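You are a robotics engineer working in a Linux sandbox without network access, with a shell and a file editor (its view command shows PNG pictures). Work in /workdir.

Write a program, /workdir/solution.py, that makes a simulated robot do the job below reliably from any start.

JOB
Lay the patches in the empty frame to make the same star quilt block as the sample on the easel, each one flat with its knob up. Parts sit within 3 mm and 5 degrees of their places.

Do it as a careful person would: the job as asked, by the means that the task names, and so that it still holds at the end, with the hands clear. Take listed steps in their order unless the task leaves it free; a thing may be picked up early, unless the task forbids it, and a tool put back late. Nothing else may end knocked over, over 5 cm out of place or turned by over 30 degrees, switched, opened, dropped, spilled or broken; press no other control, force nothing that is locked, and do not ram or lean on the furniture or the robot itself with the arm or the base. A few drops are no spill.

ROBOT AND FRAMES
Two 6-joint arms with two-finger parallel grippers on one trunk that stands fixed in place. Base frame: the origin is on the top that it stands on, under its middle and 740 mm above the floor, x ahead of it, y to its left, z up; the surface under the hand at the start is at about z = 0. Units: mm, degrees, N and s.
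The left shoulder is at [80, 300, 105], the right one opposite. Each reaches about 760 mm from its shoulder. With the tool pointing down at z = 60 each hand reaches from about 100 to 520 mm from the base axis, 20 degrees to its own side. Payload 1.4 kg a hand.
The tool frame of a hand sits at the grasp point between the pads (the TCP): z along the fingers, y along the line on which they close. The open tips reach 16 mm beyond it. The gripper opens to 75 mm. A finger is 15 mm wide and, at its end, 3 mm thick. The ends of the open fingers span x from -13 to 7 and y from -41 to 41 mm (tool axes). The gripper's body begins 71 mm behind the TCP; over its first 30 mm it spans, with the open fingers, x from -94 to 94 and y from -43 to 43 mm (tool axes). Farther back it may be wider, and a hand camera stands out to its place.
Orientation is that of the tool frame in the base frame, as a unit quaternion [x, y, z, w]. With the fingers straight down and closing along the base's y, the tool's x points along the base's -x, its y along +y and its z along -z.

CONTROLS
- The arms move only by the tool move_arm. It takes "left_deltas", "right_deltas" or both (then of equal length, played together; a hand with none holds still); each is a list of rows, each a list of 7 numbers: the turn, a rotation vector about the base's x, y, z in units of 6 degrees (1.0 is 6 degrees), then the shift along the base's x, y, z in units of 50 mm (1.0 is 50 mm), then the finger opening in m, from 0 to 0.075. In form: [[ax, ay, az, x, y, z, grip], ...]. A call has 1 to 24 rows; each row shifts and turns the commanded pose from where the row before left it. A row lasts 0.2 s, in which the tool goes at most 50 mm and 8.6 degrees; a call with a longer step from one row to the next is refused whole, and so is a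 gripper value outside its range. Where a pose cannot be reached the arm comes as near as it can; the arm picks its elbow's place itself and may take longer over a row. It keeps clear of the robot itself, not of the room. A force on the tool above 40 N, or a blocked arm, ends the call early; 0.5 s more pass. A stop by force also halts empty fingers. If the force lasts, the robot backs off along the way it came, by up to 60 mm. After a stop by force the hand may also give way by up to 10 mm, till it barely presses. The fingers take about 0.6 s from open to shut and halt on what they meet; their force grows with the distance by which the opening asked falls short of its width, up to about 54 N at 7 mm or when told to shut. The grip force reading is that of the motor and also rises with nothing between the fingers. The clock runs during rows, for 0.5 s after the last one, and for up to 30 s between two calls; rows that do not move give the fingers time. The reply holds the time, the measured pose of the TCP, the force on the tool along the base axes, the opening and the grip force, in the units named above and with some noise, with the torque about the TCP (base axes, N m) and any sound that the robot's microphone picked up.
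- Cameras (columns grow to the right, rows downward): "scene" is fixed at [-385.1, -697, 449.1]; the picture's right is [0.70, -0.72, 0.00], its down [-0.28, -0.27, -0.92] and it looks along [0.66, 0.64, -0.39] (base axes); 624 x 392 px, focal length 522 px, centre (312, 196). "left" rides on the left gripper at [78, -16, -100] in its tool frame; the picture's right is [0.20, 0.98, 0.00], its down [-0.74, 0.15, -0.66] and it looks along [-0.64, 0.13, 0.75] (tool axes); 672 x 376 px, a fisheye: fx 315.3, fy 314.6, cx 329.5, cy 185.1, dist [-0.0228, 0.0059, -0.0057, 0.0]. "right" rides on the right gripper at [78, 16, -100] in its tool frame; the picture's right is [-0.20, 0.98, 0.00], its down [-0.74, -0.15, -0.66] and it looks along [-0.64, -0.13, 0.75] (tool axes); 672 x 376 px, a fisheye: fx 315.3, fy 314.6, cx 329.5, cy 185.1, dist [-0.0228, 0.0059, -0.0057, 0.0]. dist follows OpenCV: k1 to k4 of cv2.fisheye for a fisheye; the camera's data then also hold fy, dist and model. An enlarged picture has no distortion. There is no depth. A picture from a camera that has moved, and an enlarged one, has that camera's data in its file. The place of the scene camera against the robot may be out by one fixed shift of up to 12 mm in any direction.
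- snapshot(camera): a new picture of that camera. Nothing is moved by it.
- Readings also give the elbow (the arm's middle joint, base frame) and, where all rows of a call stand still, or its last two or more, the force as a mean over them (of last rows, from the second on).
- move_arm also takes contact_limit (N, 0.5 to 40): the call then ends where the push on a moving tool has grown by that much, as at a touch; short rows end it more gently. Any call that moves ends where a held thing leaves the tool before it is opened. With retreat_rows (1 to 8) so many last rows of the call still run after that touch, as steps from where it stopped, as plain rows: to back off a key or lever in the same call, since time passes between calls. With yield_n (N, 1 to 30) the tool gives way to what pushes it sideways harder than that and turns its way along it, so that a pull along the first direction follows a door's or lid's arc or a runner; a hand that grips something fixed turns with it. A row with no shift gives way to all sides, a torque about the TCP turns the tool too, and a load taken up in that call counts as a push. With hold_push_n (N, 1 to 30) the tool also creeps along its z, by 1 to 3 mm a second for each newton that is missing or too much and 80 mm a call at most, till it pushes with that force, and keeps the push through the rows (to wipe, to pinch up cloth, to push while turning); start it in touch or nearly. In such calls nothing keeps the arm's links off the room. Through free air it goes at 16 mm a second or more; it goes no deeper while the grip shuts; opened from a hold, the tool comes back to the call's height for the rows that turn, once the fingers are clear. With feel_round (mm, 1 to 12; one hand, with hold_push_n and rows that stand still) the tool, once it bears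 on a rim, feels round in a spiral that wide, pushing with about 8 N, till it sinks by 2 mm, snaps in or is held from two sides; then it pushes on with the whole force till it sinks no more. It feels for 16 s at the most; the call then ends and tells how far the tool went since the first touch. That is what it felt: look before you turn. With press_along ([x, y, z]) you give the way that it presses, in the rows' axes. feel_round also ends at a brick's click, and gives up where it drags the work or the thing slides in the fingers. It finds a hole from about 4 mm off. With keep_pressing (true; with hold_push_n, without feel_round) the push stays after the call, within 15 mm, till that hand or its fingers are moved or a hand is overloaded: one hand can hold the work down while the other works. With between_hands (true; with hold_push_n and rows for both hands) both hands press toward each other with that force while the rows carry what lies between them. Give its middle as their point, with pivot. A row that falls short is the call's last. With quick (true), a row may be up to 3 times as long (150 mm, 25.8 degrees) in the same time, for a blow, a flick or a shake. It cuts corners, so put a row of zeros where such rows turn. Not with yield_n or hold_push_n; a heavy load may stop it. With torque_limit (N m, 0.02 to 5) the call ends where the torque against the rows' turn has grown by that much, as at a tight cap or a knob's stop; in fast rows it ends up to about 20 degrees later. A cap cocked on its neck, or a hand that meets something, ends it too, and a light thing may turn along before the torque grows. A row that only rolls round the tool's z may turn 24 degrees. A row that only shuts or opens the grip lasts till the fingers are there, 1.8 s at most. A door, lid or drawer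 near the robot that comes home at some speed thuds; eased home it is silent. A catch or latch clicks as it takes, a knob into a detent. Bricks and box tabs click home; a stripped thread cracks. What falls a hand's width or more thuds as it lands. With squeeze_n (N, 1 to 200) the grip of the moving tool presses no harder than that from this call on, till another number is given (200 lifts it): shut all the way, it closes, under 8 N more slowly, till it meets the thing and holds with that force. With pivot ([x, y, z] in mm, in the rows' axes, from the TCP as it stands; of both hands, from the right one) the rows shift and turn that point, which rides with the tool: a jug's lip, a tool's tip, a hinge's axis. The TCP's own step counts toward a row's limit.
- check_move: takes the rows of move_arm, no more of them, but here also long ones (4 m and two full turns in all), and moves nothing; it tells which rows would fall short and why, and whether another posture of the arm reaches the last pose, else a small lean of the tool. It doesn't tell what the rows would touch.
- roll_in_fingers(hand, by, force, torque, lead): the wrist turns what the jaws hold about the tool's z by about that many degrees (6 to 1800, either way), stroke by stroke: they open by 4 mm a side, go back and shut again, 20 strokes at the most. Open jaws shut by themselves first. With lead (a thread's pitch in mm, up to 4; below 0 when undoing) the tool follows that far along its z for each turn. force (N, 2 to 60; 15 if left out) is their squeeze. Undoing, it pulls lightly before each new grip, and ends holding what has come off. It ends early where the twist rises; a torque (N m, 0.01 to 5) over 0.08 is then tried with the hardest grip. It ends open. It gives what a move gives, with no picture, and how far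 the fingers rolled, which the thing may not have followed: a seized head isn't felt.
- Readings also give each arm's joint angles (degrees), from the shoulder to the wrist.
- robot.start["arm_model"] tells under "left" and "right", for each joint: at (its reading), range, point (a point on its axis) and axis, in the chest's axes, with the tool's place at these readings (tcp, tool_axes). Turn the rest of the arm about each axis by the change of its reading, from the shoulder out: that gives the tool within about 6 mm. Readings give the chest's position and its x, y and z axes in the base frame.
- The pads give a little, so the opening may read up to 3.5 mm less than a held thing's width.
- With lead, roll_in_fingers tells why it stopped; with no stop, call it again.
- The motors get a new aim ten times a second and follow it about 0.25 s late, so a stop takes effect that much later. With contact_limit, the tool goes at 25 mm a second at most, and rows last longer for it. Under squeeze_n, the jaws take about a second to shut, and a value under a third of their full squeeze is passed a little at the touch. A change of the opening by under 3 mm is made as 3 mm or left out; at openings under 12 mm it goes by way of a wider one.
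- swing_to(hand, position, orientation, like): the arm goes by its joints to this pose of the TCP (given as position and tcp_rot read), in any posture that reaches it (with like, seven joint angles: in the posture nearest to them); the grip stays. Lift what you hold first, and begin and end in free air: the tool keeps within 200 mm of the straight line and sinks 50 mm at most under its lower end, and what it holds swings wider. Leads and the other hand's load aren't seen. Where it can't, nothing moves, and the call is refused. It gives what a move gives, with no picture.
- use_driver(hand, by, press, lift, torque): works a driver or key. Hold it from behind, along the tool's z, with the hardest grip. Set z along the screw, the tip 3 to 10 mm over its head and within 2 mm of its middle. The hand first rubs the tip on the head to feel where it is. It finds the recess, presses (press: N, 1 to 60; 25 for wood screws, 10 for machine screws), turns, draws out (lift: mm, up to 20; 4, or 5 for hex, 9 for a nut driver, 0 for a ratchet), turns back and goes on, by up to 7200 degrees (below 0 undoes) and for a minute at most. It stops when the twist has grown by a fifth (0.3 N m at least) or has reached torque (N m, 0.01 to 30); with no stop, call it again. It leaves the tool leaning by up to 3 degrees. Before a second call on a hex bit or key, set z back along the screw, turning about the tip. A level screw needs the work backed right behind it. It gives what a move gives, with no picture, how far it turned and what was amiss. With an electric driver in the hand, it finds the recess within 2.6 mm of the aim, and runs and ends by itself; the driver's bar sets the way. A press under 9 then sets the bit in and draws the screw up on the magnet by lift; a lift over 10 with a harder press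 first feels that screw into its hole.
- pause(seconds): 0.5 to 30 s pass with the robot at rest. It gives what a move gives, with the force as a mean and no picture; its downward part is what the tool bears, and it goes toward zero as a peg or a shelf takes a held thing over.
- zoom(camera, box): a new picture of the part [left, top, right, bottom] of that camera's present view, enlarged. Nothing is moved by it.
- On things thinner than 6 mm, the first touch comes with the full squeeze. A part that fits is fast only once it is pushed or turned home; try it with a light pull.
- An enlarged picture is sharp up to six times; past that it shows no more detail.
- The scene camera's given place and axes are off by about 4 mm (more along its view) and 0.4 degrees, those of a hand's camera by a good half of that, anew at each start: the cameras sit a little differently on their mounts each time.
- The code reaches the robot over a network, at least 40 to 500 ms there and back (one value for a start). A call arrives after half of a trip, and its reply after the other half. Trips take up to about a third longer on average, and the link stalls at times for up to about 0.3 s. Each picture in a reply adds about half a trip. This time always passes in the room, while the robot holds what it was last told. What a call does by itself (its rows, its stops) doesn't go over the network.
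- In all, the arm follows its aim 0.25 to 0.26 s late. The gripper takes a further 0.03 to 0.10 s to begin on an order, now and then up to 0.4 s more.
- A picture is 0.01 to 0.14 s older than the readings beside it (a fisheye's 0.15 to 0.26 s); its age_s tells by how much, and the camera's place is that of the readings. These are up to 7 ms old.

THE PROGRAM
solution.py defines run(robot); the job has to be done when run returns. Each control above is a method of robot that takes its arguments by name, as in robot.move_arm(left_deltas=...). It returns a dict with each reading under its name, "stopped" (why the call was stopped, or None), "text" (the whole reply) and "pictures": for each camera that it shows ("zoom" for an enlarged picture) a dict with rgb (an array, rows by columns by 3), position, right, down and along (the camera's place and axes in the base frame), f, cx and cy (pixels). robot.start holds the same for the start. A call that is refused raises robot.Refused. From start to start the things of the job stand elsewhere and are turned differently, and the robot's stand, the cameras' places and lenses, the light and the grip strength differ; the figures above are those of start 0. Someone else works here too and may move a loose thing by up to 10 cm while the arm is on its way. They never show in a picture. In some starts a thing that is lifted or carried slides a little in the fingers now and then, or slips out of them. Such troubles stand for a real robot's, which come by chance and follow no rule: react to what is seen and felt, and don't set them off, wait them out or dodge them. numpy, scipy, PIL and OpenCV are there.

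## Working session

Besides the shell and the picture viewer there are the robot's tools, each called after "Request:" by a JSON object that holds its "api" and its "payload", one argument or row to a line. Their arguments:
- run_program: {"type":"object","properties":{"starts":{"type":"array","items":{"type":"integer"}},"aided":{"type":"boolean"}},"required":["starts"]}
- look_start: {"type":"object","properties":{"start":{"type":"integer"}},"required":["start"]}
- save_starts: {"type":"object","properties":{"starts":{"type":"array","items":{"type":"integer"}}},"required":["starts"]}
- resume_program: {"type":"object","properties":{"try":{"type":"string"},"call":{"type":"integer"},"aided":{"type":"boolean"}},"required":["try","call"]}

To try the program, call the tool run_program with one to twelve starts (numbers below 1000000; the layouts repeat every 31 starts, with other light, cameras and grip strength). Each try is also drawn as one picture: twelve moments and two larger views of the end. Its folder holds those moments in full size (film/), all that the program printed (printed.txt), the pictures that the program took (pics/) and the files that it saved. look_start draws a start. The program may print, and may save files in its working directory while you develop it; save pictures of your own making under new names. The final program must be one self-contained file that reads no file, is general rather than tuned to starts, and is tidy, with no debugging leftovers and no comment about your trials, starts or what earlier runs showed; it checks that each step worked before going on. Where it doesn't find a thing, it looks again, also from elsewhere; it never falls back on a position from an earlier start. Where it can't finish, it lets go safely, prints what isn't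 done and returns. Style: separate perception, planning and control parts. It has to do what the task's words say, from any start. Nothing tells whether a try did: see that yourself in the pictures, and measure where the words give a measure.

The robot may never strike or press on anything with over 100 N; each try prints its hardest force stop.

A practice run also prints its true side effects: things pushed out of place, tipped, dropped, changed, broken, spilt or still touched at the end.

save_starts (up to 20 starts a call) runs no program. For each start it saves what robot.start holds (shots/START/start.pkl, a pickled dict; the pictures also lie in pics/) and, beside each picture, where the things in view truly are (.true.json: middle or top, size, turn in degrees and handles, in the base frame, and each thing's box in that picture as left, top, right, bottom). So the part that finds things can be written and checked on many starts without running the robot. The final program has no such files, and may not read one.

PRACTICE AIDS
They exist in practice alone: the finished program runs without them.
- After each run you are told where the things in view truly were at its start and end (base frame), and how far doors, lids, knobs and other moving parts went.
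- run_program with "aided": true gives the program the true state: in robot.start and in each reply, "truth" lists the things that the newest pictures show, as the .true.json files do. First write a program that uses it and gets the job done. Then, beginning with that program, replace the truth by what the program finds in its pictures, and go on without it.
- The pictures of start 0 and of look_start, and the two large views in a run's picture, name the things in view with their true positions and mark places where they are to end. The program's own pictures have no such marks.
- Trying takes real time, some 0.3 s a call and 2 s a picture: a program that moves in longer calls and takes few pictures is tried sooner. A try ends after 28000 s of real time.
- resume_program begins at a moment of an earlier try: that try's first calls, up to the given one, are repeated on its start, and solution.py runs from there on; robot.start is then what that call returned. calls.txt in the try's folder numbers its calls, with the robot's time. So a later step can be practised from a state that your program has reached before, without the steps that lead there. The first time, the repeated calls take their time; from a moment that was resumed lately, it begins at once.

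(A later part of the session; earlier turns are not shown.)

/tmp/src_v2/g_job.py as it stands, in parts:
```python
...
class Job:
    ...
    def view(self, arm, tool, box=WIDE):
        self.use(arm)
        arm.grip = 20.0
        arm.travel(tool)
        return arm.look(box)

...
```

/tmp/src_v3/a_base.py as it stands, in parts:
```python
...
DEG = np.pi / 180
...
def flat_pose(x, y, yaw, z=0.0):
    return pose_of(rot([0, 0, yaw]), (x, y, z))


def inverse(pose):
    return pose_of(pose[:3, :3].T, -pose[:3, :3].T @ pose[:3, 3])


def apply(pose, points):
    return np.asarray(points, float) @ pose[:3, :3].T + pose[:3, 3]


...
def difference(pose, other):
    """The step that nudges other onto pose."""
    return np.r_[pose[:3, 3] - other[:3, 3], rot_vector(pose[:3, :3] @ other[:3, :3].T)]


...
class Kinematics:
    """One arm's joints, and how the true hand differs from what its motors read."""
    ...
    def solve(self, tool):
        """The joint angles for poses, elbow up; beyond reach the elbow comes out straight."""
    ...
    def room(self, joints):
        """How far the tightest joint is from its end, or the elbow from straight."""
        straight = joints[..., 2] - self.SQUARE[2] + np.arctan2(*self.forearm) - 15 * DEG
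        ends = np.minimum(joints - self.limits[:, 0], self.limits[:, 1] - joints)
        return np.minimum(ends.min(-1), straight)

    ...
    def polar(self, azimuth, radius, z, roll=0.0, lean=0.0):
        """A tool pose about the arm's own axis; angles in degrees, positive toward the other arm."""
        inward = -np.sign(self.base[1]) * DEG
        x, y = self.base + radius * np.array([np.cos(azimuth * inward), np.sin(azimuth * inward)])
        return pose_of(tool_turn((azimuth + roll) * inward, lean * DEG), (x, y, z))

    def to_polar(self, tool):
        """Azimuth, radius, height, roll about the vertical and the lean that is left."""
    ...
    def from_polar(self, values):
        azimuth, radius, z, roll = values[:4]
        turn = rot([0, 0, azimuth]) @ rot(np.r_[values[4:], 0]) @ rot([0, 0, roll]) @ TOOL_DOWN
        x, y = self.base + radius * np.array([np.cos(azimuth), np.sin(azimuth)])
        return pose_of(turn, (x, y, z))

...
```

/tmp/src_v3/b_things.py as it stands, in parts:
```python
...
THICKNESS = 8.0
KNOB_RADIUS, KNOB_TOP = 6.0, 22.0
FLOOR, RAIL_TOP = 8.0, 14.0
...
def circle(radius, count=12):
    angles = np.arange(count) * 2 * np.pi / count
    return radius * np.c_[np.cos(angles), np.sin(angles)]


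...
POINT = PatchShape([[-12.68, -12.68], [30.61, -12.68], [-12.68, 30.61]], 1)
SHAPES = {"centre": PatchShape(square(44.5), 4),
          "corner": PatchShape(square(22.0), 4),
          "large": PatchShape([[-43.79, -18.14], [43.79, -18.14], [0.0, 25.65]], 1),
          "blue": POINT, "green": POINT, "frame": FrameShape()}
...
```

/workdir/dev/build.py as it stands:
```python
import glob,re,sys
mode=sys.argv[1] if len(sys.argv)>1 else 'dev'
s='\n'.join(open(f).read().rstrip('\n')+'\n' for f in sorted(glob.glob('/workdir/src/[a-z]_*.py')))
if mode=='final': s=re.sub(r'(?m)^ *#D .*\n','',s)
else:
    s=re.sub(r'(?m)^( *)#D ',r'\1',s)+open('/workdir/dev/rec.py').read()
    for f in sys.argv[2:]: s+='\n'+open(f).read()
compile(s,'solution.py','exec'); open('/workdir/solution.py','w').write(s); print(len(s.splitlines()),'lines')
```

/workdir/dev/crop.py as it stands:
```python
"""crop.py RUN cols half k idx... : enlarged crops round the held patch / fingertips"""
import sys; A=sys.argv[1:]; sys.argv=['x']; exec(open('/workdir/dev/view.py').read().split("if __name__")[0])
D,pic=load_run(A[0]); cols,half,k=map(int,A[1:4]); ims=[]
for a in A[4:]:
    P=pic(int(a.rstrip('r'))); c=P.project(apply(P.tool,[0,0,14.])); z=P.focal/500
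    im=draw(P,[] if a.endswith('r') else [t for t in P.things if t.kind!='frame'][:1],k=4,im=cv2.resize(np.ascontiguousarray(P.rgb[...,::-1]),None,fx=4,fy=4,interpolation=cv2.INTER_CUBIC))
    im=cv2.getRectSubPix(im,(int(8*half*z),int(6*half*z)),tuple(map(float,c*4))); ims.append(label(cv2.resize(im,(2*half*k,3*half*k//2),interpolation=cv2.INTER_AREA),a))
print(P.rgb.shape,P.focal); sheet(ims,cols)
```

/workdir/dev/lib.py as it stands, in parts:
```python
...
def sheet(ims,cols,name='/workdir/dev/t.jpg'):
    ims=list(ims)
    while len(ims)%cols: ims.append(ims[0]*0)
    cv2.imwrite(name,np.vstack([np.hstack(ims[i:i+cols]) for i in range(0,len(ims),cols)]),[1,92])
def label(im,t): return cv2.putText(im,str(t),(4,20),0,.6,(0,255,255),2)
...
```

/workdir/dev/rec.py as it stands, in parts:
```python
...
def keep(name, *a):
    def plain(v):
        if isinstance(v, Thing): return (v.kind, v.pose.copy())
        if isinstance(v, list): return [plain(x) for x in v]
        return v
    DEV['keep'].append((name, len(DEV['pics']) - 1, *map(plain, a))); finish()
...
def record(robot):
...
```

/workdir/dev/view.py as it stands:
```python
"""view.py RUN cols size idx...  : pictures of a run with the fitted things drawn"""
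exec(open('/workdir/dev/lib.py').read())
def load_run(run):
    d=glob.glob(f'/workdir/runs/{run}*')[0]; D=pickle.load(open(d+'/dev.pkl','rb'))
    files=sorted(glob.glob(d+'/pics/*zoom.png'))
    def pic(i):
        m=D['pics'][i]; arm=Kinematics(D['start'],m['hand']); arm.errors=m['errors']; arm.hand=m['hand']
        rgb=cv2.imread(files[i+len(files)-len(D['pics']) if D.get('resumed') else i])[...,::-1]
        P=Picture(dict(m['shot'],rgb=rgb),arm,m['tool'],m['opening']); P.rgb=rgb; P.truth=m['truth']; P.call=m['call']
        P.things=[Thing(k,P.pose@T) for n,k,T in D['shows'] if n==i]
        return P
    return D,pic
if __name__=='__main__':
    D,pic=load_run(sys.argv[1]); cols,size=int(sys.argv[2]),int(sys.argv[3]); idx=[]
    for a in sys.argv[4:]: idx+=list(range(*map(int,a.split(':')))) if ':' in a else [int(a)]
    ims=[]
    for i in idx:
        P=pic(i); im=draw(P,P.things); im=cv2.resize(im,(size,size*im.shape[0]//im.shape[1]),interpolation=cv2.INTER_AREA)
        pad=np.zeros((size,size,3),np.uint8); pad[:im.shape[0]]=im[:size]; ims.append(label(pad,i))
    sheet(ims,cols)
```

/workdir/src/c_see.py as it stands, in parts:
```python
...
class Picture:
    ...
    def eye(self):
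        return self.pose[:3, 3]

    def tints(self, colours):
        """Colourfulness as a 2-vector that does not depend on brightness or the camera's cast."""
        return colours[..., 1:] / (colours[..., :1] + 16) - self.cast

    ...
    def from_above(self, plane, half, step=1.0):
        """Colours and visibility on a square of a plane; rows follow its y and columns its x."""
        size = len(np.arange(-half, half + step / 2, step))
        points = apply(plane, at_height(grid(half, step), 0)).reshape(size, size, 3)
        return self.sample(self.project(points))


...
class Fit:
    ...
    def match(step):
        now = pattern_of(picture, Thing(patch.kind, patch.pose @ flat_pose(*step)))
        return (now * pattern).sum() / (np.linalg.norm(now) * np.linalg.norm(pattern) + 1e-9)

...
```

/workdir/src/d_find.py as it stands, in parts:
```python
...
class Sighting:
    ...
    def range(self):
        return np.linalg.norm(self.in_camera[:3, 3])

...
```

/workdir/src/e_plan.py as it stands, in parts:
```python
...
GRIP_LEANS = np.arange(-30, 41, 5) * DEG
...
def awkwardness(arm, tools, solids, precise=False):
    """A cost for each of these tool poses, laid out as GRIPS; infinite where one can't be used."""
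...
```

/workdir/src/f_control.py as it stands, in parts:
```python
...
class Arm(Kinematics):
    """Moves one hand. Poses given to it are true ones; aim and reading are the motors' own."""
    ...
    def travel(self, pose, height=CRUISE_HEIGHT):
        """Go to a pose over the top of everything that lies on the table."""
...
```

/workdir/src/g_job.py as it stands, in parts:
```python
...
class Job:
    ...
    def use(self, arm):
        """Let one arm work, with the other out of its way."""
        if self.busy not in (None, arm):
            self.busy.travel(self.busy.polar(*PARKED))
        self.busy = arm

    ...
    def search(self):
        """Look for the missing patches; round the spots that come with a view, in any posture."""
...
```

```bash
cd /workdir; export OMP_NUM_THREADS=1 OPENBLAS_NUM_THREADS=1; grep -E '^\[(55[4-9]|56[01]) ' runs/020_start31/notes.txt | grep -v TILT | cut -c1-150; for s in 42 59 8; do echo == $s; grep -B1 -E 'hand out of reach, approached as far as the arm can: ' runs/020_start$s/notes.txt | grep -v '^--' | sed -e 's/hand out of reach, approached as far as the arm can//' | cut -c1-260; done
```

```text
[554 p169 1179s] frame ([-0.8  1.5  0.2  0.4  0.2  0.2] 0.97 0.45)
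[554 p169 1179s] inspect centre [0.1 0.4] (([ 0.4 -0.2 -0. ] 1.00) ([-0.1 -0.2 -0. ] 0.98) ([-0.  -0.2 -0.1] 1.00) ([ 0.2  0.1 -0.1] 0.99))
[554 p169 1179s] inspect corner [1.3 0.7] (([ 0.2 -0.1  0. ] 1.00) ([-0.1 -0.  -0. ] 1.00) ([-0.1 -0.1  0.1] 1.00) ([-0.1  0.   0.1] 0.88))
[554 p169 1179s] inspect large [ 1.1 -0.7] (([-0.1 -0.1 -0.1] 0.91) ([-0.  -0.2  0. ] 0.97) ([-0.1  0.2  0.1] 0.96) ([-0.1 -0.2 -0.1] 0.94))
[554 p169 1179s] inspect green [1.3 0.5] (([-0.1  0.4 -0.4] 0.83) ([ 0.3 -0.2  0.1] 0.93) ([-0.1 -0.  -0.2] 0.90) ([ 0.4 -0.2 -0.2] 0.82))
[554 p169 1179s] inspect blue [1.8 1.9] (([ 1.5 -0.  -0.2] 0.85) ([-0.1  0.3 -0.1] 0.99) ([0.5 0.1 0.1] 0.83) ([0.  0.5 0.4] 0.82))
[554 p169 1179s] inspect corner [-0.6  0.8] (([-0.1 -0.  -0.1] 1.00) ([-0.2 -0.   0.2] 0.87) ([-0.   0.  -0.3] 1.00) ([0.1 0.2 0. ] 1.00))
[554 p169 1179s] inspect large [-1.5  0.4] (([-0.   0.   0.1] 0.97) ([ 0.2  0.1 -0.1] 0.94) ([-0.1  0.2  0.1] 0.98) ([-0.  -0.  -0.1] 0.87))
[554 p169 1179s] inspect green [0.9 1.1] (([-0.6 -0.2  0.3] 0.91) ([ 1.6  1.8 -0.3] 0.96) ([-0.3 -0.  -0. ] 0.90) ([-1.9  2.7  0. ] 0.72))
[554 p169 1179s] inspect blue [-0.3  1.4] (([-1.1  1.2  0. ] 0.81) ([ 0.1  0.  -0.1] 0.83) ([-1.7  0.5  0.2] 0.85) ([-1.4  1.1  0.7] 0.77))
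[554 p169 1179s] inspect corner [-0.5 -0.9] (([-0. -0.  0.] 1.00) ([-0.1 -0.1  0. ] 1.00) ([-0.  -0.1 -0. ] 0.99) ([ 0.1 -0.1  0.1] 1.00))
[554 p169 1179s] inspect large [-0.3 -0.2] (([-0.3  0.2 -0. ] 0.99) ([-0.3  0.2  0.1] 0.82) ([-0.2  0.3  0. ] 0.95) ([-0.2  0.2  0.1] 0.98))
[554 p169 1179s] inspect green [ 0.5 -0.2] (([-0.   0.  -0.1] 1.00) ([-0.6 -0.6  2.6] 0.60) ([-0.4  0.  -0.1] 0.81) ([0.6 0.1 0.1] 0.92))
[554 p169 1179s] inspect blue [-1.1  0.6] (([ 0.3 -0.5 -0. ] 0.57) ([-0.   2.  -1.1] 0.89) ([ 0.4  1.5 -0.3] 0.89) ([-1.  -0.2 -0. ] 0.90))
[554 p169 1179s] inspect corner [ 1.1 -1. ] (([ 0.2  0.1 -0.3] 0.93) ([0. 0. 0.] 0.99) ([ 0.1 -0.  -0.3] 0.99) ([-0.   0.  -0.2] 1.00))
[554 p169 1179s] inspect large [-0.1 -1.3] (([-0.2  0.4  0.1] 0.95) ([0.  0.3 0.1] 0.98) ([-0.1  0.1 -0. ] 0.97))
[554 p169 1179s] inspect green [ 0.  -0.9] (([ 0.4 -0.4 -1. ] 0.91) ([ 0.4 -0.2  0. ] 0.88) ([-2.1 -0.1 -0.8] 0.73) ([0.3 0.5 0.1] 1.00))
[554 p169 1179s] inspect blue [ 2.3 -0.4] (([ 0.3 -0.1 -0.3] 0.65) ([-0.3  0.6 -0.5] 0.72) ([0.1 1.8 1.6] 0.77) ([ 0.   0.2 -0.8] 0.65))
[554 p169 1179s] BLOCK ([0.1 0.2] [1.2 0.7] [ 1.1 -0.8] [1.3 0.5] [1.8 2. ] [-0.6  0.8] [-1.5  0.5] [0.6 1.1] [-1.4  1.9] [-0.5 -0.9] [-0.5  0. ] [ 0.
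[554 p169 1179s] OFF blue [ 1.8  2.   0.1 -0.  -0.  -0.1]
[554 p169 1179s] MOVE blue right 0.00 [368.9 -64.7] [58.2 31.8] lay lean -0.00
[555 p169 1187s] send right 24 [-0.  -1.  -1.8 -0.   0.3 -0. ] 25.70 None ()
[556 p169 1188s] send right 4 [ 0.2 -0.6  3.5  0.1 -0.2 -0. ] 25.70 None ()
[557 p170 1188s] frame ([-1.   2.6 -0.4  0.3 -0.1  0.2] 0.94 0.34)
[557 p170 1188s] pick ([-2.1 -0.2  8.2 -2.1 -2.4  0.8] 0.98 0.85)
[558 p170 1192s] send right 6 [ 0.8 -1.   1.5  0.1  0.1 -0.1] 25.70 None ()
[558 p170 1192s] settle [-0.5  1.2 -0.8 -0.  -0.1  0.3]
[559 p170 1194s] send right 7 [ 1.3  0.3  2.6  0.2 -0.1  0. ] 25.70 None ()
[560 p170 1196s] send right 3 [ 1.6  0.7  3.3  0.5 -0.1  0. ] 0.00 None ()
[560 p170 1196s] TROUBLE the fingers missed the knob
[561 p170 1197s] send right 3 [ 1.6  0.8  3.1  0.3 -0.3  0.1] 26.00 None ()
== 42
right_elbow: [-17.9, -307.0, 350.0]
right : row 13 (row 13: the arm would meet the robot's body; short by 14.0 mm and 0.0 degrees)
right_elbow: [-13.2, -277.9, 351.2]
right : row 8 (row 8: the arm would meet the robot's body; short by 0.0 mm and 6.0 degrees)
right_elbow: [100.9, -321.1, 368.3]
right : row 3 (row 3: the arm would meet the robot's body; short by 3.0 mm and 0.0 degrees)
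right_elbow: [-31.0, -272.0, 343.0]
right : row 8 (row 8: the arm would meet the robot's body; short by 2.0 mm and 4.0 degrees)
== 59
right_elbow: [-1.1, -334.0, 353.0]
right : row 3 (row 3: the arm would meet the robot's body; short by 3.0 mm and 0.0 degrees)
== 8
right_elbow: [53.0, -235.0, 364.9]
right : row 22 (row 22: the arm would meet the robot's body; short by 10.0 mm and 6.0 degrees)
right_elbow: [54.1, -250.9, 367.0]
right : row 6 (row 6: the arm would meet the robot's body; short by 8.0 mm and 3.0 degrees)
left_elbow: [61.9, 231.9, 365.0]
left : row 13 (row 13: the arm would meet the robot's body; short by 26.0 mm and 3.0 degrees)
right_elbow: [57.9, -231.1, 363.8]
right : row 5 (row 5: the arm would meet the robot's body; short by 9.0 mm and 3.0 degrees)
left_elbow: [33.2, 198.1, 354.9]
left : row 16 (row 16: the arm would meet the robot's body; short by 18.0 mm and 2.0 degrees)
right_elbow: [59.1, -227.0, 364.1]
right : row 7 (row 7: the arm would meet the robot's body; short by 10.0 mm and 3.0 degrees)
right_elbow: [54.1, -270.8, 369.0]
right : row 5 (row 5: the arm would meet the robot's body; short by 5.0 mm and 5.0 degrees)
```

```bash
cd /workdir; cat dev/x_reach2.py; cat dev/t20.py; ls runs | grep -E '^01[5-8]'; grep -A25 'out of reach' runs/020_start59/calls.txt | head -5; sed -n '399,402p' runs/020_start59/calls.txt | cut -c1-300
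```

```text
def run(robot):
    robot = record(robot)
    arm = Arm(robot, 'right'); arm.grip = 26.0; out = []
    def check(tool):
        rows = []; last = arm.aim
        for t in (raised(tool, 60), tool):
            s = difference(t, last); last = t
            rows.append([*(s[3:] / (6 * DEG)), *(s[:3] / 50), 0.026])
        try: return robot.check_move(right_deltas=rows)['text']
        except robot.Refused as e: return 'REF ' + str(e)[:80]
    for az, rs, leans in ((50, (100, 110, 120, 130, 140, 155), (-20, -10, 0, 10)), (-60, (110, 130), (0,)), (85, (190, 210, 230), (0, -15))):
        for roll in (-110, -90, -70, -45, 0, 45, 70, 90, 110):
            arm.travel(arm.polar(az, 180, 110, roll, 0))
            for r in rs:
                for lean in leans:
                    p = arm.polar(az, r, 0)
                    tool = flat_pose(*p[:2, 3], 0) @ grip_pose((az + roll) * DEG, lean * DEG)
                    out.append((az, r, lean, roll, tool, check(tool)))
    keep('reach', out)
exec(open('/workdir/dev/lib.py').read()); import re
D=pickle.load(open('runs/018_start0/dev.pkl','rb')); a=Kinematics(D['start'],'right'); R=D['keep'][0][2]
rows={}
for az,r,lean,roll,tool,t in R:
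    m=re.search(r'row 2: ([^;]*); short by ([\d.]+)',t); c=awkwardness(a,np.tile(tool,(1,len(GRIP_LEANS),1,1)),[])[0,6]
    s='ok' if 'short' not in t else (('B' if 'body' in m[1] else 'J')+f'{float(m[2]):.0f}' if m else 'r1')
    rows.setdefault((az,r,lean),[]).append(f'{s:>4}/{min(c,99):<2.0f}')
for k,v in rows.items(): print(f'{str(k):16}',*v)
print({re.sub(r'[\d.]+','#',x[5])[:200] for x in R})
015_start13
015_start14
016_start13
016_start14
017_start0
017_start13
017_start14
017_start16
018_start0
399 824.6 s move_arm
400 824.8 s zoom
401 826.2 s move_arm
402 827.5 s move_arm
```

```bash
cd /workdir; cat > dev/x_reach3.py <<'E'
def run(robot):
    robot = record(robot)
    arm = Arm(robot, 'right'); arm.grip = 26.0; out = []; rng = np.random.default_rng(1)
    def check(tool):
        rows = []; last = arm.aim
        p = arm.to_polar(tool); p[1] = 215
        for t in (arm.from_polar(p), tool):
            s = difference(t, last); last = t
            rows.append([*(s[3:] / (6 * DEG)), *(s[:3] / 50), 0.026])
        try: return robot.check_move(right_deltas=rows)['text']
        except robot.Refused as e: return 'REF ' + str(e)[:80]
    for k, az in enumerate((-100, -55, -10, 35, 70, 95, 115, 132)):
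        for roll in (-105, -75, -40, 0, 40, 75, 105)[::1 if k % 2 else -1]:
            try: arm.travel(arm.polar(az, 190 if az > 60 else 220, 110, roll, 0))
            except Trouble: continue
            n = 0
            for _ in range(400):
                tool = arm.polar(az + rng.uniform(-8, 8), rng.uniform(80, 150 if az < 60 else 215), rng.uniform(24, 135), roll + rng.uniform(-18, 18), rng.uniform(-30, 30))
                if arm.room(arm.solve(tool)) < 2 * DEG: continue
                out.append((tool, check(tool))); n += 1
                if n == 30: break
    keep('reach', out)
E
python3 dev/build.py dev dev/x_reach3.py
```

```text
1872 lines
```

Request:
{"api": "run_program", "payload": {
  "starts": [1],
  "aided": true
}}

```text
start 1: the program ran to its end; ended at 521 s after 1257 calls; force stops 0; side effects: none; picture: runs/021_start1/film.png
truly, at the start (base frame, mm): centre patch middle [526.0, 413.0, 11.0], turned 4.0 degrees; blue point patch middle [179.0, 422.0, 11.0], turned -104.0 degrees; blue point patch middle [179.0, 14.0, 11.0], turned 154.0 degrees; blue point patch middle [335.0, 587.0, 11.0], turned -138.0 degrees; blue point patch middle [340.0, -210.0, 11.0], turned -60.0 degrees; green point patch middle [95.0, 6.0, 11.0], turned 147.0 degrees; green point patch middle [267.0, 477.0, 11.0], turned -85.0 degrees; green point patch middle [284.0, 388.0, 11.0], turned -131.0 degrees; green point patch middle [479.0, 134.0, 11.0], turned -122.0 degrees; large triangle patch middle [406.0, 439.0, 11.0], turned -130.0 degrees; large triangle patch middle [444.0, -79.0, 11.0], turned 85.0 degrees; large triangle patch middle [102.0, 122.0, 11.0], turned 31.0 degrees; large triangle patch middle [514.0, 283.0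, 11.0], turned 30.0 degrees; corner patch middle [369.0, 0.0, 11.0], turned -2.0 degrees; corner patch middle [162.0, 507.0, 11.0], turned 107.0 degrees; corner patch middle [476.0, 582.0, 11.0], turned 177.0 degrees
truly, at the end (base frame, mm): centre patch middle [526.0, 413.0, 11.0], turned 4.0 degrees; blue point patch middle [179.0, 422.0, 11.0], turned -104.0 degrees; blue point patch middle [179.0, 14.0, 11.0], turned 154.0 degrees; blue point patch middle [335.0, 587.0, 11.0], turned -138.0 degrees; blue point patch middle [340.0, -210.0, 11.0], turned -60.0 degrees; green point patch middle [95.0, 6.0, 11.0], turned 147.0 degrees; green point patch middle [267.0, 477.0, 11.0], turned -85.0 degrees; green point patch middle [284.0, 388.0, 11.0], turned -131.0 degrees; green point patch middle [479.0, 134.0, 11.0], turned -122.0 degrees; large triangle patch middle [406.0, 439.0, 11.0], turned -130.0 degrees; large triangle patch middle [444.0, -79.0, 11.0], turned 85.0 degrees; large triangle patch middle [102.0, 122.0, 11.0], turned 31.0 degrees; large triangle patch middle [514.0, 283.0, 11.0], turned 30.0 degrees; corner patch middle [369.0, 0.0, 11.0], turned -2.0 degrees; corner patch middle [162.0, 507.0, 11.0], turned 107.0 degrees; corner patch middle [476.0, 582.0, 11.0], turned 177.0 degrees
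```

```bash
cd /workdir; export OMP_NUM_THREADS=1 OPENBLAS_NUM_THREADS=1; cat > dev/t26.py <<'E'
exec(open('/workdir/dev/lib.py').read()); import re, collections
D=pickle.load(open('runs/021_start1/dev.pkl','rb')); a=Kinematics(D['start'],'right'); R=D['keep'][0][2]
print(len(R),collections.Counter(re.sub(r'[\d.]+','#',t)[:150] for _,t in R).most_common(6))
X=[]
for tool,t in R:
    m=re.search(r'row 2: ([^;]*); short by ([\d.]+) mm and ([\d.]+)',t)
    if 'row 1' in t or 'REF' in t: continue
    if m and 'body' not in m[1]: continue
    X.append((tool,bool(m),float(m[2]) if m else 0))
tools=np.array([x[0] for x in X]); bad=np.array([x[1] for x in X]); short=np.array([x[2] for x in X])
pickle.dump((tools,bad,short,D['start']),open('dev/reach3.pkl','wb'))
P=np.array([a.to_polar(t) for t in tools]); print(len(X),bad.sum())
import matplotlib; matplotlib.use('Agg'); import matplotlib.pyplot as plt
E
python3 dev/t26.py 2>&1 | tail -5
```

```text
Traceback (most recent call last):
  File "/workdir/dev/t26.py", line 13, in <module>
    import matplotlib; matplotlib.use('Agg'); import matplotlib.pyplot as plt
    ^^^^^^^^^^^^^^^^^
ModuleNotFoundError: No module named 'matplotlib'
```

```bash
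cd /workdir; export OMP_NUM_THREADS=1 OPENBLAS_NUM_THREADS=1; sed -i '$d' dev/t26.py; cat >> dev/t26.py <<'E'
cost=np.array([awkwardness(a,np.tile(t,(1,len(GRIP_LEANS),1,1)),[])[0,6] for t in tools]); inf=~np.isfinite(cost)
print('model free & bad',(~inf&bad).sum(),'model blocked & ok',(inf&~bad).sum(),'both',(inf&bad).sum())
for i in np.flatnonzero(~inf&bad)[:70]: print((P[i]/[DEG,1,1,DEG,DEG,DEG]).round().astype(int).tolist(),short[i],round(cost[i]),end=' | ')
E
python3 dev/t26.py
```

```text
1200 [('every row is in reach', 776), ("right hand would fall short: row # (row #: the arm would meet the robot's body; short by # mm and # degrees; no clear posture reaches the last pose fr", 372), ("right hand would fall short: row #, # (row #: the arm would meet the robot's body; short by # mm and # degrees; no clear posture reaches the last pose", 31), ("right hand would fall short: row # (row #: the arm would meet the robot's body; short by # mm and # degrees; another posture of the arm reaches the la", 17), ("right hand would fall short: row #, # (row #: the arm would meet the robot's body; short by # mm and # degrees; another posture of the arm reaches the", 4)]
1154 378
model free & bad 33 model blocked & ok 161 both 345
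[-100, 147, 40, 121, -10, -6] 10.0 5 | [-95, 108, 74, -25, 11, 23] 11.0 4 | [-99, 146, 26, -62, -24, -13] 4.0 4 | [-62, 131, 30, -105, -7, 2] 5.0 6 | [-62, 109, 74, -63, 20, 10] 4.0 3 | [-57, 96, 34, 82, -29, 4] 11.0 7 | [-56, 94, 64, 67, -22, 9] 15.0 3 | [-51, 123, 51, 120, -6, -4] 6.0 6 | [-15, 94, 74, 96, -17, -2] 5.0 8 | [-14, 93, 50, 58, -23, 15] 4.0 2 | [-11, 95, 72, 90, 18, 0] 9.0 9 | [-15, 88, 91, 86, 13, -1] 10.0 9 | [-9, 109, 39, 43, -16, 17] 6.0 3 | [-18, 87, 61, 25, -12, 26] 9.0 3 | [-3, 84, 69, -1, 0, 24] 12.0 4 | [-17, 88, 79, -84, 21, 2] 5.0 9 | [-18, 108, 44, -97, -17, 2] 3.0 5 | [27, 85, 89, -101, 19, -4] 12.0 10 | [29, 94, 81, -89, 3, 0] 4.0 8 | [35, 80, 71, 18, -8, 26] 18.0 6 | [38, 140, 29, 9, -2, 11] 3.0 2 | [39, 83, 110, 43, 9, -9] 6.0 7 | [31, 142, 37, 40, 15, -18] 6.0 2 | [40, 98, 72, 33, -9, 13] 6.0 6 | [73, 121, 84, 57, -22, 14] 34.0 1 | [71, 141, 56, 61, -22, 12] 15.0 0 | [63, 110, 67, 62, -9, 5] 9.0 7 | [69, 87, 105, 2, 0, 9] 5.0 8 | [73, 104, 65, -17, 7, 22] 16.0 5 | [71, 138, 30, -91, -22, 0] 4.0 1 | [74, 119, 59, -82, 6, 1] 11.0 7 | [72, 120, 71, -93, -14, 1] 6.0 5 | [97, 127, 60, -74, 6, 2] 6.0 6 | 
```

```bash
cd /workdir; export OMP_NUM_THREADS=1 OPENBLAS_NUM_THREADS=1; cat > dev/t27.py <<'E'
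exec(open('/workdir/dev/lib.py').read()); import re
from scipy.optimize import minimize
tools,bad,short,st=pickle.load(open('dev/reach3.pkl','rb')); a=Kinematics(st,'right')
D=pickle.load(open('runs/018_start0/dev.pkl','rb')); ex=[(t,'row 2' in s) for *_,t,s in D['keep'][0][2] if 'row 1' not in s and ('row 2' not in s or 'body' in s) and a.room(a.solve(t))>2*DEG]
tools=np.concatenate([tools,[e[0] for e in ex]]); bad=np.r_[bad,[e[1] for e in ex]]; print(len(bad),bad.sum())
R,T=tools[:,:3,:3],tools[:,:3,3]; y=np.where(bad,-1.,1.)
def model(v,K,M,grad=True):
    H=v[:4*K].reshape(K,4); B=v[4*K:].reshape(M,4)
    P=np.einsum('nij,kj->nki',R,H[:,:3])+T[:,None]
    d=P[:,:,None]-B[:,:3]; n=np.linalg.norm(d,axis=-1); g=n-H[:,3,None]-B[:,3]
    w=np.exp(-(g-g.min((1,2),keepdims=True))/1.5); c=g.min((1,2))-1.5*np.log(w.sum((1,2))); w/=w.sum((1,2),keepdims=True)
    if not grad: return g.min((1,2)),g
    z=-y*c/2.5; L=np.logaddexp(0,z).sum(); dc=-y/2.5/(1+np.exp(-z)); W=w*dc[:,None,None]; u=d/n[...,None]*W[...,None]
    gH=np.c_[np.einsum('nij,nki->kj',R,u.sum(2)),-W.sum((0,2))]; gB=np.c_[-u.sum((0,1)),-W.sum((0,1))]
    return L,np.r_[gH.ravel(),gB.ravel()]
H0=np.array([[-70,0,-100,30],[-70,30,-100,20],[-70,-30,-100,20],[0,40,-100,20],[0,-40,-100,20],[80,16,-100,20],[0,0,-10,12],[0,0,-170,35],[0,0,-50,20]],float)
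B0=np.array([[40,-300,20,55],[40,-300,60,55],[40,-300,100,55],[60,-300,140,40],[0,0,20,40],[0,0,80,25],[0,0,140,25],[0,0,200,25]],float)
best=None
for s in range(4):
    v0=np.r_[H0.ravel(),B0.ravel()]; v=v0+np.random.default_rng(s).normal(0,6,v0.shape)
    f=lambda v:(lambda L,g:(L+((v-v0)**2).sum()/2/30**2,g+(v-v0)/30**2))(*model(v,len(H0),len(B0)))
    r=minimize(f,v,jac=True,method='L-BFGS-B',options=dict(maxiter=500)); c,g=model(r.x,len(H0),len(B0),False); print(round(r.fun,1),((c<0)!=bad).sum())
    if best is None or r.fun<best.fun: best=r
c,g=model(best.x,len(H0),len(B0),False); print(best.x.reshape(-1,4).round().astype(int).tolist())
i=g.reshape(len(g),-1).argmin(1)[abs(c)<10]; print(np.bincount(i,minlength=len(H0)*len(B0)).reshape(len(H0),-1)); print(np.sort(c[bad])[-8:],np.sort(c[~bad])[:8])
E
python3 dev/t27.py
```

```text
1425 471
227.8 83
238.8 78
204.6 74
226.7 82
[[-148, -40, -111, 15], [-65, 33, -105, 23], [-63, -14, -42, 36], [-26, 4, -68, 57], [4, -33, -63, 23], [94, 21, -85, 15], [9, -46, 17, -17], [0, 0, -170, 35], [15, 22, 1, 9], [40, -300, 20, 55], [40, -300, 60, 54], [29, -296, 14, 102], [64, -301, 117, 46], [6, -7, 22, 36], [13, -7, 107, 7], [19, 7, 148, 4], [-7, 4, 197, 14]]
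[[ 0  0  0  0  1  4  1  0]
 [ 0  0  0  0  0  1  1  0]
 [ 0  0 25  6  8  0  0  0]
 [ 0  0 40 51  1  0  1  0]
 [ 0  0 25 32  0  0  0  0]
 [ 0  0 11 57  0  1  0  0]
 [ 0  0 45  0  0  0  0  0]
 [ 0  0  0  0  0  0  0  0]
 [ 0  0 65  4  0  0  0  0]]
[ 7.3   7.33  8.15  8.59  9.32  9.79 10.38 10.95] [-18.31 -16.38  -6.84  -6.32  -6.23  -5.62  -5.31  -5.04]
```

```bash
cd /workdir; export OMP_NUM_THREADS=1 OPENBLAS_NUM_THREADS=1; cat > dev/t28.py <<'E'
exec(open('/workdir/dev/lib.py').read())
tools,bad,short,st=pickle.load(open('dev/reach3.pkl','rb')); a=Kinematics(st,'right'); P=np.array([a.to_polar(t) for t in tools])
for name,sel in (('az<60',P[:,0]<60*DEG),('az>60',P[:,0]>60*DEG)):
  print(name)
  for z0,z1 in ((24,50),(50,75),(75,100),(100,118),(118,136)):
    print(z0,z1,*[(lambda m:f'{bad[m].sum():2}/{m.sum():<3}')(sel&(P[:,2]>=z0)&(P[:,2]<z1)&(P[:,1]>=r0)&(P[:,1]<r1)) for r0,r1 in ((80,95),(95,110),(110,125),(125,140),(140,160),(160,220))])
E
python3 dev/t28.py; python3 - <<'E'
import re
for s,c in ((42,(499,500,502,503,505,506,507,508,509,513,514)),(8,range(440,476))):
    for l in open(f'/workdir/runs/020_start{s}/notes.txt'):
        m=re.match(r'\[(\d+) ',l)
        if m and int(m[1]) in c and ('send' in l) and ('reach' in l): print(s,l[:75].strip())
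E
```

```text
az<60
24 50 49/52  43/49  21/44  11/45   8/37   0/0  
50 75 47/47  36/50  17/46   3/32   3/28   0/0  
75 100 34/46  18/50   8/39   2/49   1/34   0/0  
100 118  2/13   1/28   0/19   0/38   0/22   0/0  
118 136  0/4    0/7    0/14   0/25   1/22   0/0  
az>60
24 50 10/10   7/7    8/8    7/12   1/11   0/21 
50 75  7/7    6/6    6/6    3/6    2/16   2/26 
75 100  8/9    1/6    2/9    0/11   0/12   1/41 
100 118  2/3    0/4    0/5    0/9    0/6    0/23 
118 136  0/2    0/1    0/0    0/6    0/6    0/25 
42 [500 p151 987s] send right 14 [-0.8  1.7 13.  -0.2 -0.1 -0.1] 25.80 None (r
42 [503 p151 996s] send right 24 [  2.1   8.9  41.7 -11.7 -13.8  91.5] 25.80 N
42 [509 p152 1009s] send right 6 [ 0.3 -1.6 17.6 -0.5 -0.4  0.5] 25.80 None (r
42 [514 p153 1022s] send right 20 [  4.2  -4.5  61.4  -4.1 -16.8 -56.6] 25.80
8 [441 p146 843s] send right 24 [ 30.6  13.8   0.3   3.    0.7 -18.6] 25.70 N
8 [444 p146 854s] send right 24 [ 59.5 113.4  43.7  13.8 -14.1  35.3] 25.70 N
8 [450 p146 879s] send left 23 [135.4 115.9  42.5   3.5  -0.1  13.2] 25.70 No
8 [456 p146 903s] send right 16 [ 79.7  71.1  50.8   6.8   1.8 -35.5] 25.70 N
8 [462 p146 929s] send left 23 [ 36.9 102.   39.2   1.1   0.    1.5] 25.70 No
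8 [468 p146 955s] send right 17 [ 60.4  67.4  49.2   4.7   1.1 -25.9] 25.70 N
8 [471 p146 965s] send right 21 [ 49.   63.8  70.6   3.    8.9 -86.5] 25.70 N
```

```bash
cd /workdir; export OMP_NUM_THREADS=1 OPENBLAS_NUM_THREADS=1; cat > dev/t29.py <<'E'
import sys,re; A=sys.argv[1:]; sys.argv=['x']; exec(open('/workdir/dev/view.py').read().split("if __name__")[0])
def find_knob(picture, pose, others, reach=7.0, step=0.25):
    half = reach + KNOB_RADIUS + 2
    colours, shown = picture.from_above(pose @ flat_pose(0, 0, 0, KNOB_TOP - 0.3), half, step)
    image = np.dstack([40 * np.log(colours[..., 0] + 16), 60 * picture.tints(colours)]).astype(np.float32)
    dy, dx = np.gradient(cv2.GaussianBlur(image, (0, 0), 1.0), step, axis=(0, 1))
    total, count, size = 0, 0, int(2 * reach / step) + 1
    for u in circle(1.0, 36):
        across = np.linalg.norm(dx * u[0] + dy * u[1], axis=2); along = np.linalg.norm(dx * u[1] - dy * u[0], axis=2)
        edge = np.float32(np.maximum(across - along, 0) / (across + SAT) * shown)
        total = total + cv2.getRectSubPix(edge, (size, size), tuple((half + RAD * u) / step))
    score = total / 36
    _, top, _, at = cv2.minMaxLoc(score)
    if not shown[int(half/step)-30:int(half/step)+30,int(half/step)-30:int(half/step)+30].all(): top=-1
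    return np.array(at) * step - reach, top, colours
SAT,RAD=float(os.environ.get('SAT',6)),float(os.environ.get('RAD',5.8))
ims=[];E={}
for run in A:
    D,pic=load_run(run); blk=[k for k in D['keep'] if k[0]=='block'][-1]; n=blk[1]; res={}
    for i in range(n-3,n+1):
        P=pic(i); F=[t for t in P.things if t.kind=='frame']
        if not F: continue
        for j,(k,pose,laid) in enumerate(blk[2]):
            pose=flat_pose(*pose[:2,3],0,FLOOR); xy,top,col=find_knob(P,F[0].pose@pose,[]); eye=apply(inverse(F[0].pose@pose),P.eye)
            if top>0: res.setdefault(j,[]).append((xy,top,eye))
            if i==n and run==A[0] or i==n-1 and run==A[-1]:
                im=(cv2.cvtColor(col,cv2.COLOR_LAB2BGR)*255).astype(np.uint8); cv2.circle(im,tuple(((xy+15)*4).astype(int)),23,(255,0,255),1); ims.append(label(im,f'{top:.2f}'))
    out=[]
    for j,r in res.items():
        k,pose,laid=blk[2][j]; xy=np.array([x[0] for x in r]); sl=np.array([x[2][:2]-x[0] for x in r])/(np.array([x[2][2] for x in r])[:,None]-22)
        M=np.vstack([np.c_[np.eye(2),-s] for s in sl]); v=np.linalg.lstsq(np.vstack([M,[0,0,.05]]),np.r_[xy.ravel(),0],rcond=None)[0]
        e=xy-np.median(xy,0); E.setdefault(k,[]).append((np.hypot(*e.T).max(),min(x[1] for x in r),v[2],np.hypot(*(np.median(xy,0)-(laid-pose)[:2,3])),len(r)))
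        if SHAPES[k] is POINT: out.append(f'{np.median(xy,0).round(1)}')
    print(run,*out)
for k,v in E.items(): v=np.array(v); print(k,'scatter',np.percentile(v[:,0],[50,90,100]),'score',np.percentile(v[:,1],[0,10,50]),'z',np.percentile(v[:,2],[0,10,50,90,100]),'vs edges',np.percentile(v[:,3],[50,90,100]),v[:,4].mean().round(1))
sheet(ims,9)
E
python3 dev/t29.py 019_start4 020_start31 020_start38 020_start42 020_start46 020_start47 020_start51 020_start59 020_start8 019_start13
```

```text
019_start4 [1.  1.5] [ 0.  -0.2] [-1.2  0.2] [-1.  -0.4] [ 0.5 -0.8] [0.5 0. ] [0. 0.] [-2.   0.2]
020_start31 [-0.8  0.4] [0.5 0.5] [-1.2  0. ] [0. 0.] [-1.2  0.2] [ 0.  -0.2] [-2.  -0.2] [-0.2  0.2]
020_start38 [ 0.8 -0.2] [-0.6 -0.4] [-1.   0.8] [-1.2 -1. ] [-0.5 -0.1] [-1.   0.8] [-1.  -2.2] [-0.2  0. ]
020_start42 [0.2 0.2] [-0.2  0.5] [0.5 0.8] [-0.6  1.1] [ 0.8 -1.2] [1.8 0.5] [0.2 0.4] [ 0.8 -0.2]
020_start46 [0.6 0.6] [0.2 0.6] [ 0.2 -0.2] [0.2 0.5] [0. 0.] [-0.8  1. ] [0. 0.] [ 0.4 -0.4]
020_start47 [-0.2 -0.8] [ 0.5 -0.5] [-0.2  1.5] [-0.4 -1.4] [-0.2 -1. ] [0.5 1. ] [ 1.5 -0.2] [1.8 0. ]
020_start51 [ 0.5 -1.2] [0.5 0. ] [0. 0.] [-0.1  0.6] [-0.5 -0.2] [-0.2  0. ] [-2.4 -0.4] [ 0.8 -0.5]
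020_start59 [ 0.  -0.5] [-0.2  0.5] [-1. -4.] [-1.  -0.2] [-0.2 -0.2] [ 1.  -0.2] [ 1.  -0.6] [0.  0.8]
020_start8 [-0.8  0. ] [-0.2 -0.8] [-0.2  0.2] [-0.1 -0.2] [ 0.5 -0.4] [-4.2  0. ] [ 0.5 -1.5] [ 0.5 -0.5]
019_start13 [-0.2  0.5] [-1.5 -0.9] [-1.1 -2.8] [-1.2  1.1] [0. 1.] [-1.4 -1.8] [-1.9 -2.2] [-0.2 -1.2]
centre scatter [3.12 7.55 8.43] score [0.38 0.39 0.41] z [-2.32 -0.91  0.2   3.63  3.7 ] vs edges [0.34 0.93 2.14] 4.0
corner scatter [ 0.93  8.84 10.1 ] score [0.14 0.19 0.25] z [-10.27  -5.96  -0.67   1.6    4.82] vs edges [0.43 0.91 2.4 ] 3.4
large scatter [6.5  7.98 8.5 ] score [0.17 0.24 0.37] z [-13.21 -12.51  -9.21  -3.25   3.85] vs edges [2.45 4.47 6.52] 3.4
green scatter [1.25 8.17 9.33] score [0.25 0.27 0.34] z [-10.95  -8.73  -1.8   -0.06   0.55] vs edges [0.53 1.34 4.29] 3.3
blue scatter [5.5  7.98 9.15] score [0.26 0.27 0.34] z [-10.94 -10.15  -5.52  -0.33   0.21] vs edges [1.09 3.01 6.06] 3.4
```

View /workdir/dev/t.jpg

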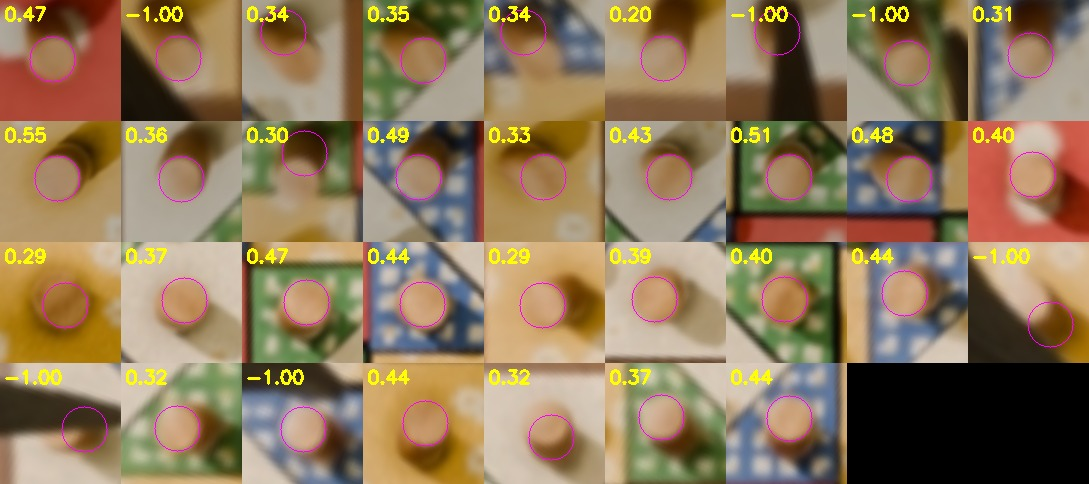

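```bash
cd /workdir; export OMP_NUM_THREADS=1 OPENBLAS_NUM_THREADS=1; python3 - <<'E'
s=open('dev/t29.py').read()
a=s.index('def find_knob'); b=s.index('SAT,RAD=')
s=s[:a]+'''def find_knob(picture, pose, others, reach=5.0, step=0.25):
    top = pose @ flat_pose(0, 0, 0, KNOB_TOP - 0.3)
    eye = apply(inverse(top), picture.eye)
    shrink = eye[2] / (eye[2] + KNOB_TOP - THICKNESS)
    foot = eye[:2] * (1 - shrink)
    half = 15+9
    colours, shown = picture.from_above(top, half, step)
    image = np.dstack([LW * np.log(colours[..., 0] + 16), TW * picture.tints(colours)]).astype(np.float32)
    dy, dx = np.gradient(cv2.GaussianBlur(image, (0, 0), 1.0), step, axis=(0, 1))
    way = foot / np.linalg.norm(foot); side = way[::-1] * [1, -1]
    marks = [(RAD * u, u) for u in circle(1.0, 36)]
    marks += [(foot + shrink * 6 * u, u) for u in circle(1.0, 36) if u @ way > 0]
    marks += [(k * foot + s * 6 * side * (1+k*(shrink-1)), side) for k in np.arange(1, np.linalg.norm(foot)) / np.linalg.norm(foot) for s in (-1, 1)]
    total, size = 0, int(2 * reach / step) + 1
    for p, u in marks:
        across = np.linalg.norm(dx * u[0] + dy * u[1], axis=2); along = np.linalg.norm(dx * u[1] - dy * u[0], axis=2)
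        edge = np.float32(np.maximum(across - along, 0) / (across + SAT) * shown)
        total = total + cv2.getRectSubPix(edge, (size, size), tuple((half + p) / step))
    score = total / len(marks)
    _, best, _, at = cv2.minMaxLoc(score); c=int(half/step)
    if not shown[c-40:c+40,c-40:c+40].all() or np.linalg.norm(eye)>MAXR: best=-1
    return np.array(at) * step - reach, best, colours[36:-36,36:-36]
LW,TW,MAXR=[float(os.environ.get(k,v)) for k,v in (('LW',40),('TW',60),('MAXR',400))]
'''+s[b:]
open('dev/t29.py','w').write(s)
E
R="019_start4 020_start31 020_start38 020_start42 020_start46 020_start47 020_start51 020_start59 020_start8 019_start13"
(python3 dev/t29.py $R > /tmp/a.txt &  SAT=3 TW=150 python3 dev/t29.py $R | tail -5; wait); cat /tmp/a.txt
```

```text
centre scatter [0.84 4.95 5.27] score [0.5  0.51 0.55] z [0.29 0.36 0.77 2.54 6.11] vs edges [0.27 0.48 0.52] 4.0
corner scatter [0.35 0.75 1.51] score [0.35 0.41 0.49] z [-1.39 -0.47  0.09  0.64  1.01] vs edges [0.41 0.56 0.77] 3.2
large scatter [0.5  0.74 1.4 ] score [0.46 0.52 0.61] z [-1.08 -0.69  0.24  0.6   0.85] vs edges [0.2  0.5  0.77] 3.3
green scatter [0.5  0.92 3.34] score [0.44 0.47 0.54] z [-1.43 -0.09  0.72  1.35  3.46] vs edges [0.42 0.7  1.19] 3.2
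blue scatter [0.56 1.   6.93] score [0.47 0.49 0.54] z [-6.86 -0.    0.61  1.22  1.67] vs edges [0.69 1.59 3.79] 3.3
019_start4 [1.  1.5] [0.2 0. ] [-1.2  0.5] [-0.9 -0.8] [ 0.2 -0.8] [ 1.  -0.5] [1. 0.] [-0.2  0.5]
020_start31 [1.  0.8] [0.8 1.1] [-1.  0.] [0.1 0.2] [-1.2  0.2] [ 0.2 -0.5] [-1.5 -0.2] [0.8 0.5]
020_start38 [ 1.  -0.2] [0.4 0.4] [-0.8  0.8] [-1.2 -1. ] [-0.2 -0.4] [-0.8  0. ] [-0.8  0.2] [-0.2  0.2]
020_start42 [1.  0.5] [0.  0.5] [0.8 0.8] [-0.5  0.8] [ 0.8 -1. ] [1.8 0.5] [ 0.8 -0.1] [1.  0.2]
020_start46 [ 2.  -0.8] [ 0.5 -0.5] [0.1 0.6] [-0.4 -0.2] [-0.8 -0.5] [ 0.4 -0.2] [ 1.2 -0.8] [ 0.9 -0.8]
020_start47 [-0.2 -0.5] [0.8 0. ] [0.  1.5] [-0.5 -1.5] [-0.2 -1.2] [ 0.8 -0.2] [ 2.  -0.5] [2.2 0.5]
020_start51 [ 1.2 -0.8] [0.8 0.8] [0.5 0.2] [-0.1  1.1] [-0.2  0. ] [0.2 0. ] [ 0.9 -0.6] [ 0.8 -0.2]
020_start59 [ 0.8 -0.4] [0. 1.] [-0.8  1.8] [-0.8  0. ] [-0.5 -0.2] [1. 0.] [ 1.  -1.2] [0.2 0.8]
020_start8 [-0.2  0.2] [0.9 0.5] [0.  0.5] [ 0.  -0.5] [ 0.8 -0.8] [ 1.5 -1. ] [ 0.5 -1.5] [ 0.8 -0.2]
019_start13 [0.8 0.8] [-0.5  0. ] [-0.8 -1.9] [-1.2  1.5] [0.2 1.2] [-1.  -1.9] [1.1 0.1] [ 1.  -1.5]
centre scatter [1.74 5.36 6.01] score [0.36 0.36 0.39] z [-0.04  0.15  0.79  2.56  7.24] vs edges [0.28 0.47 1.13] 4.0
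corner scatter [0.37 0.77 1.  ] score [0.19 0.24 0.3 ] z [-0.53 -0.34  0.06  0.73  1.1 ] vs edges [0.21 0.52 0.62] 3.2
large scatter [0.4  0.56 0.9 ] score [0.28 0.32 0.41] z [-0.62 -0.22  0.21  0.71  1.15] vs edges [0.23 0.43 0.69] 3.3
green scatter [0.41 0.75 2.85] score [0.27 0.3  0.37] z [-0.51 -0.03  0.57  1.17  3.19] vs edges [0.37 0.67 1.19] 3.2
blue scatter [0.5  0.75 1.08] score [0.31 0.33 0.37] z [-0.15  0.09  0.51  1.06  1.36] vs edges [0.7  1.39 3.54] 3.3
```

```bash
cd /workdir; export OMP_NUM_THREADS=1 OPENBLAS_NUM_THREADS=1; grep -E ' p(7[2-9]|8[01]) ' runs/020_start42/notes.txt | grep -v -E 'send|settle' | cut -c1-110; python3 dev/crop.py 020_start42 3 170 1 73 75 76 77 78 80
```

```text
[214 p72 456s] pick ([-1.1 -3.8  3.1  0.4 -0.1 -0.1] 0.97 0.88)
[219 p73 463s] inhand ([-2.3 -0.3  0.1  0.1 -0.3 -0.4] 0.91 0.78)
[219 p73 463s] entry [1.3 0.  0.  0.  0.  0. ] 2.30
[221 p74 467s] print 0.73 [-0.2  0.2 -0.2]
[221 p74 467s] frame ([ 0.5  0.5 -1.3 -0.   0.5  0.2] 0.95 0.46)
[226 p75 475s] print 0.78 [-0.1  0.2 -0.2]
[226 p75 475s] frame ([ 0.5 -0.2 -1.2 -0.   0.5  0. ] 0.95 0.43)
[226 p75 475s] hover [-0.3 -0.9  0.3 -0.1  0.1 -0.2]
[229 p76 479s] print 0.78 [-0.1  0.2 -0.3]
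[229 p76 479s] frame ([ 0.7 -0.2 -1.3 -0.   0.5 -0. ] 0.94 0.43)
[229 p76 479s] hover [ 0.5  0.2 -0.3  0.   0.  -0. ]
[231 p77 482s] print 0.51 [-0.2  0.3 -0.4]
[231 p77 482s] inhand ([-0.6  0.7 -0.1  0.7  6.4 -1. ] 1.00 0.69)
[231 p77 482s] frame ([ 1.1  1.  -1.6  0.   0.5  0.2] 0.91 0.36)
[231 p77 482s] down [-0.6  0.   2.9  0.6  5.8 -1.2]
[237 p78 491s] print 0.73 [-0.1  0.2 -0.2]
[237 p78 491s] frame ([ 0.5 -0.1 -1.2  0.   0.5 -0. ] 0.94 0.42)
[237 p78 491s] hover [-0.2 -1.3  0.1 -0.  -0.2 -0.3]
[239 p79 493s] print 0.76 [-0.1  0.2 -0.2]
[239 p79 493s] frame ([ 0.7  0.5 -1.1  0.   0.5  0.1] 0.94 0.44)
[239 p79 493s] hover [-0.1  0.1 -1.4 -0.1  0.3  0.2]
[241 p80 497s] print 0.56 [-0.2  0.3 -0.3]
[241 p80 497s] frame ([ 1.  -0.1 -1.6  0.   0.5 -0. ] 0.93 0.36)
[241 p80 497s] down [-0.  -1.2  3.  -0.1 -0.7 -0.1]
[244 p81 501s] frame ([ 0.6  0.1 -1.1 -0.   0.5  0.1] 0.94 0.43)
[244 p81 501s] laid ([ 1.2  0.9  0.1  0.   0.  -0.8] 0.86 0.75)
[244 p81 501s] MOVE large left 12.45 [526.3  24.9] [410. -64.] relay lean -15.00
(672, 672, 3) 282.8
```

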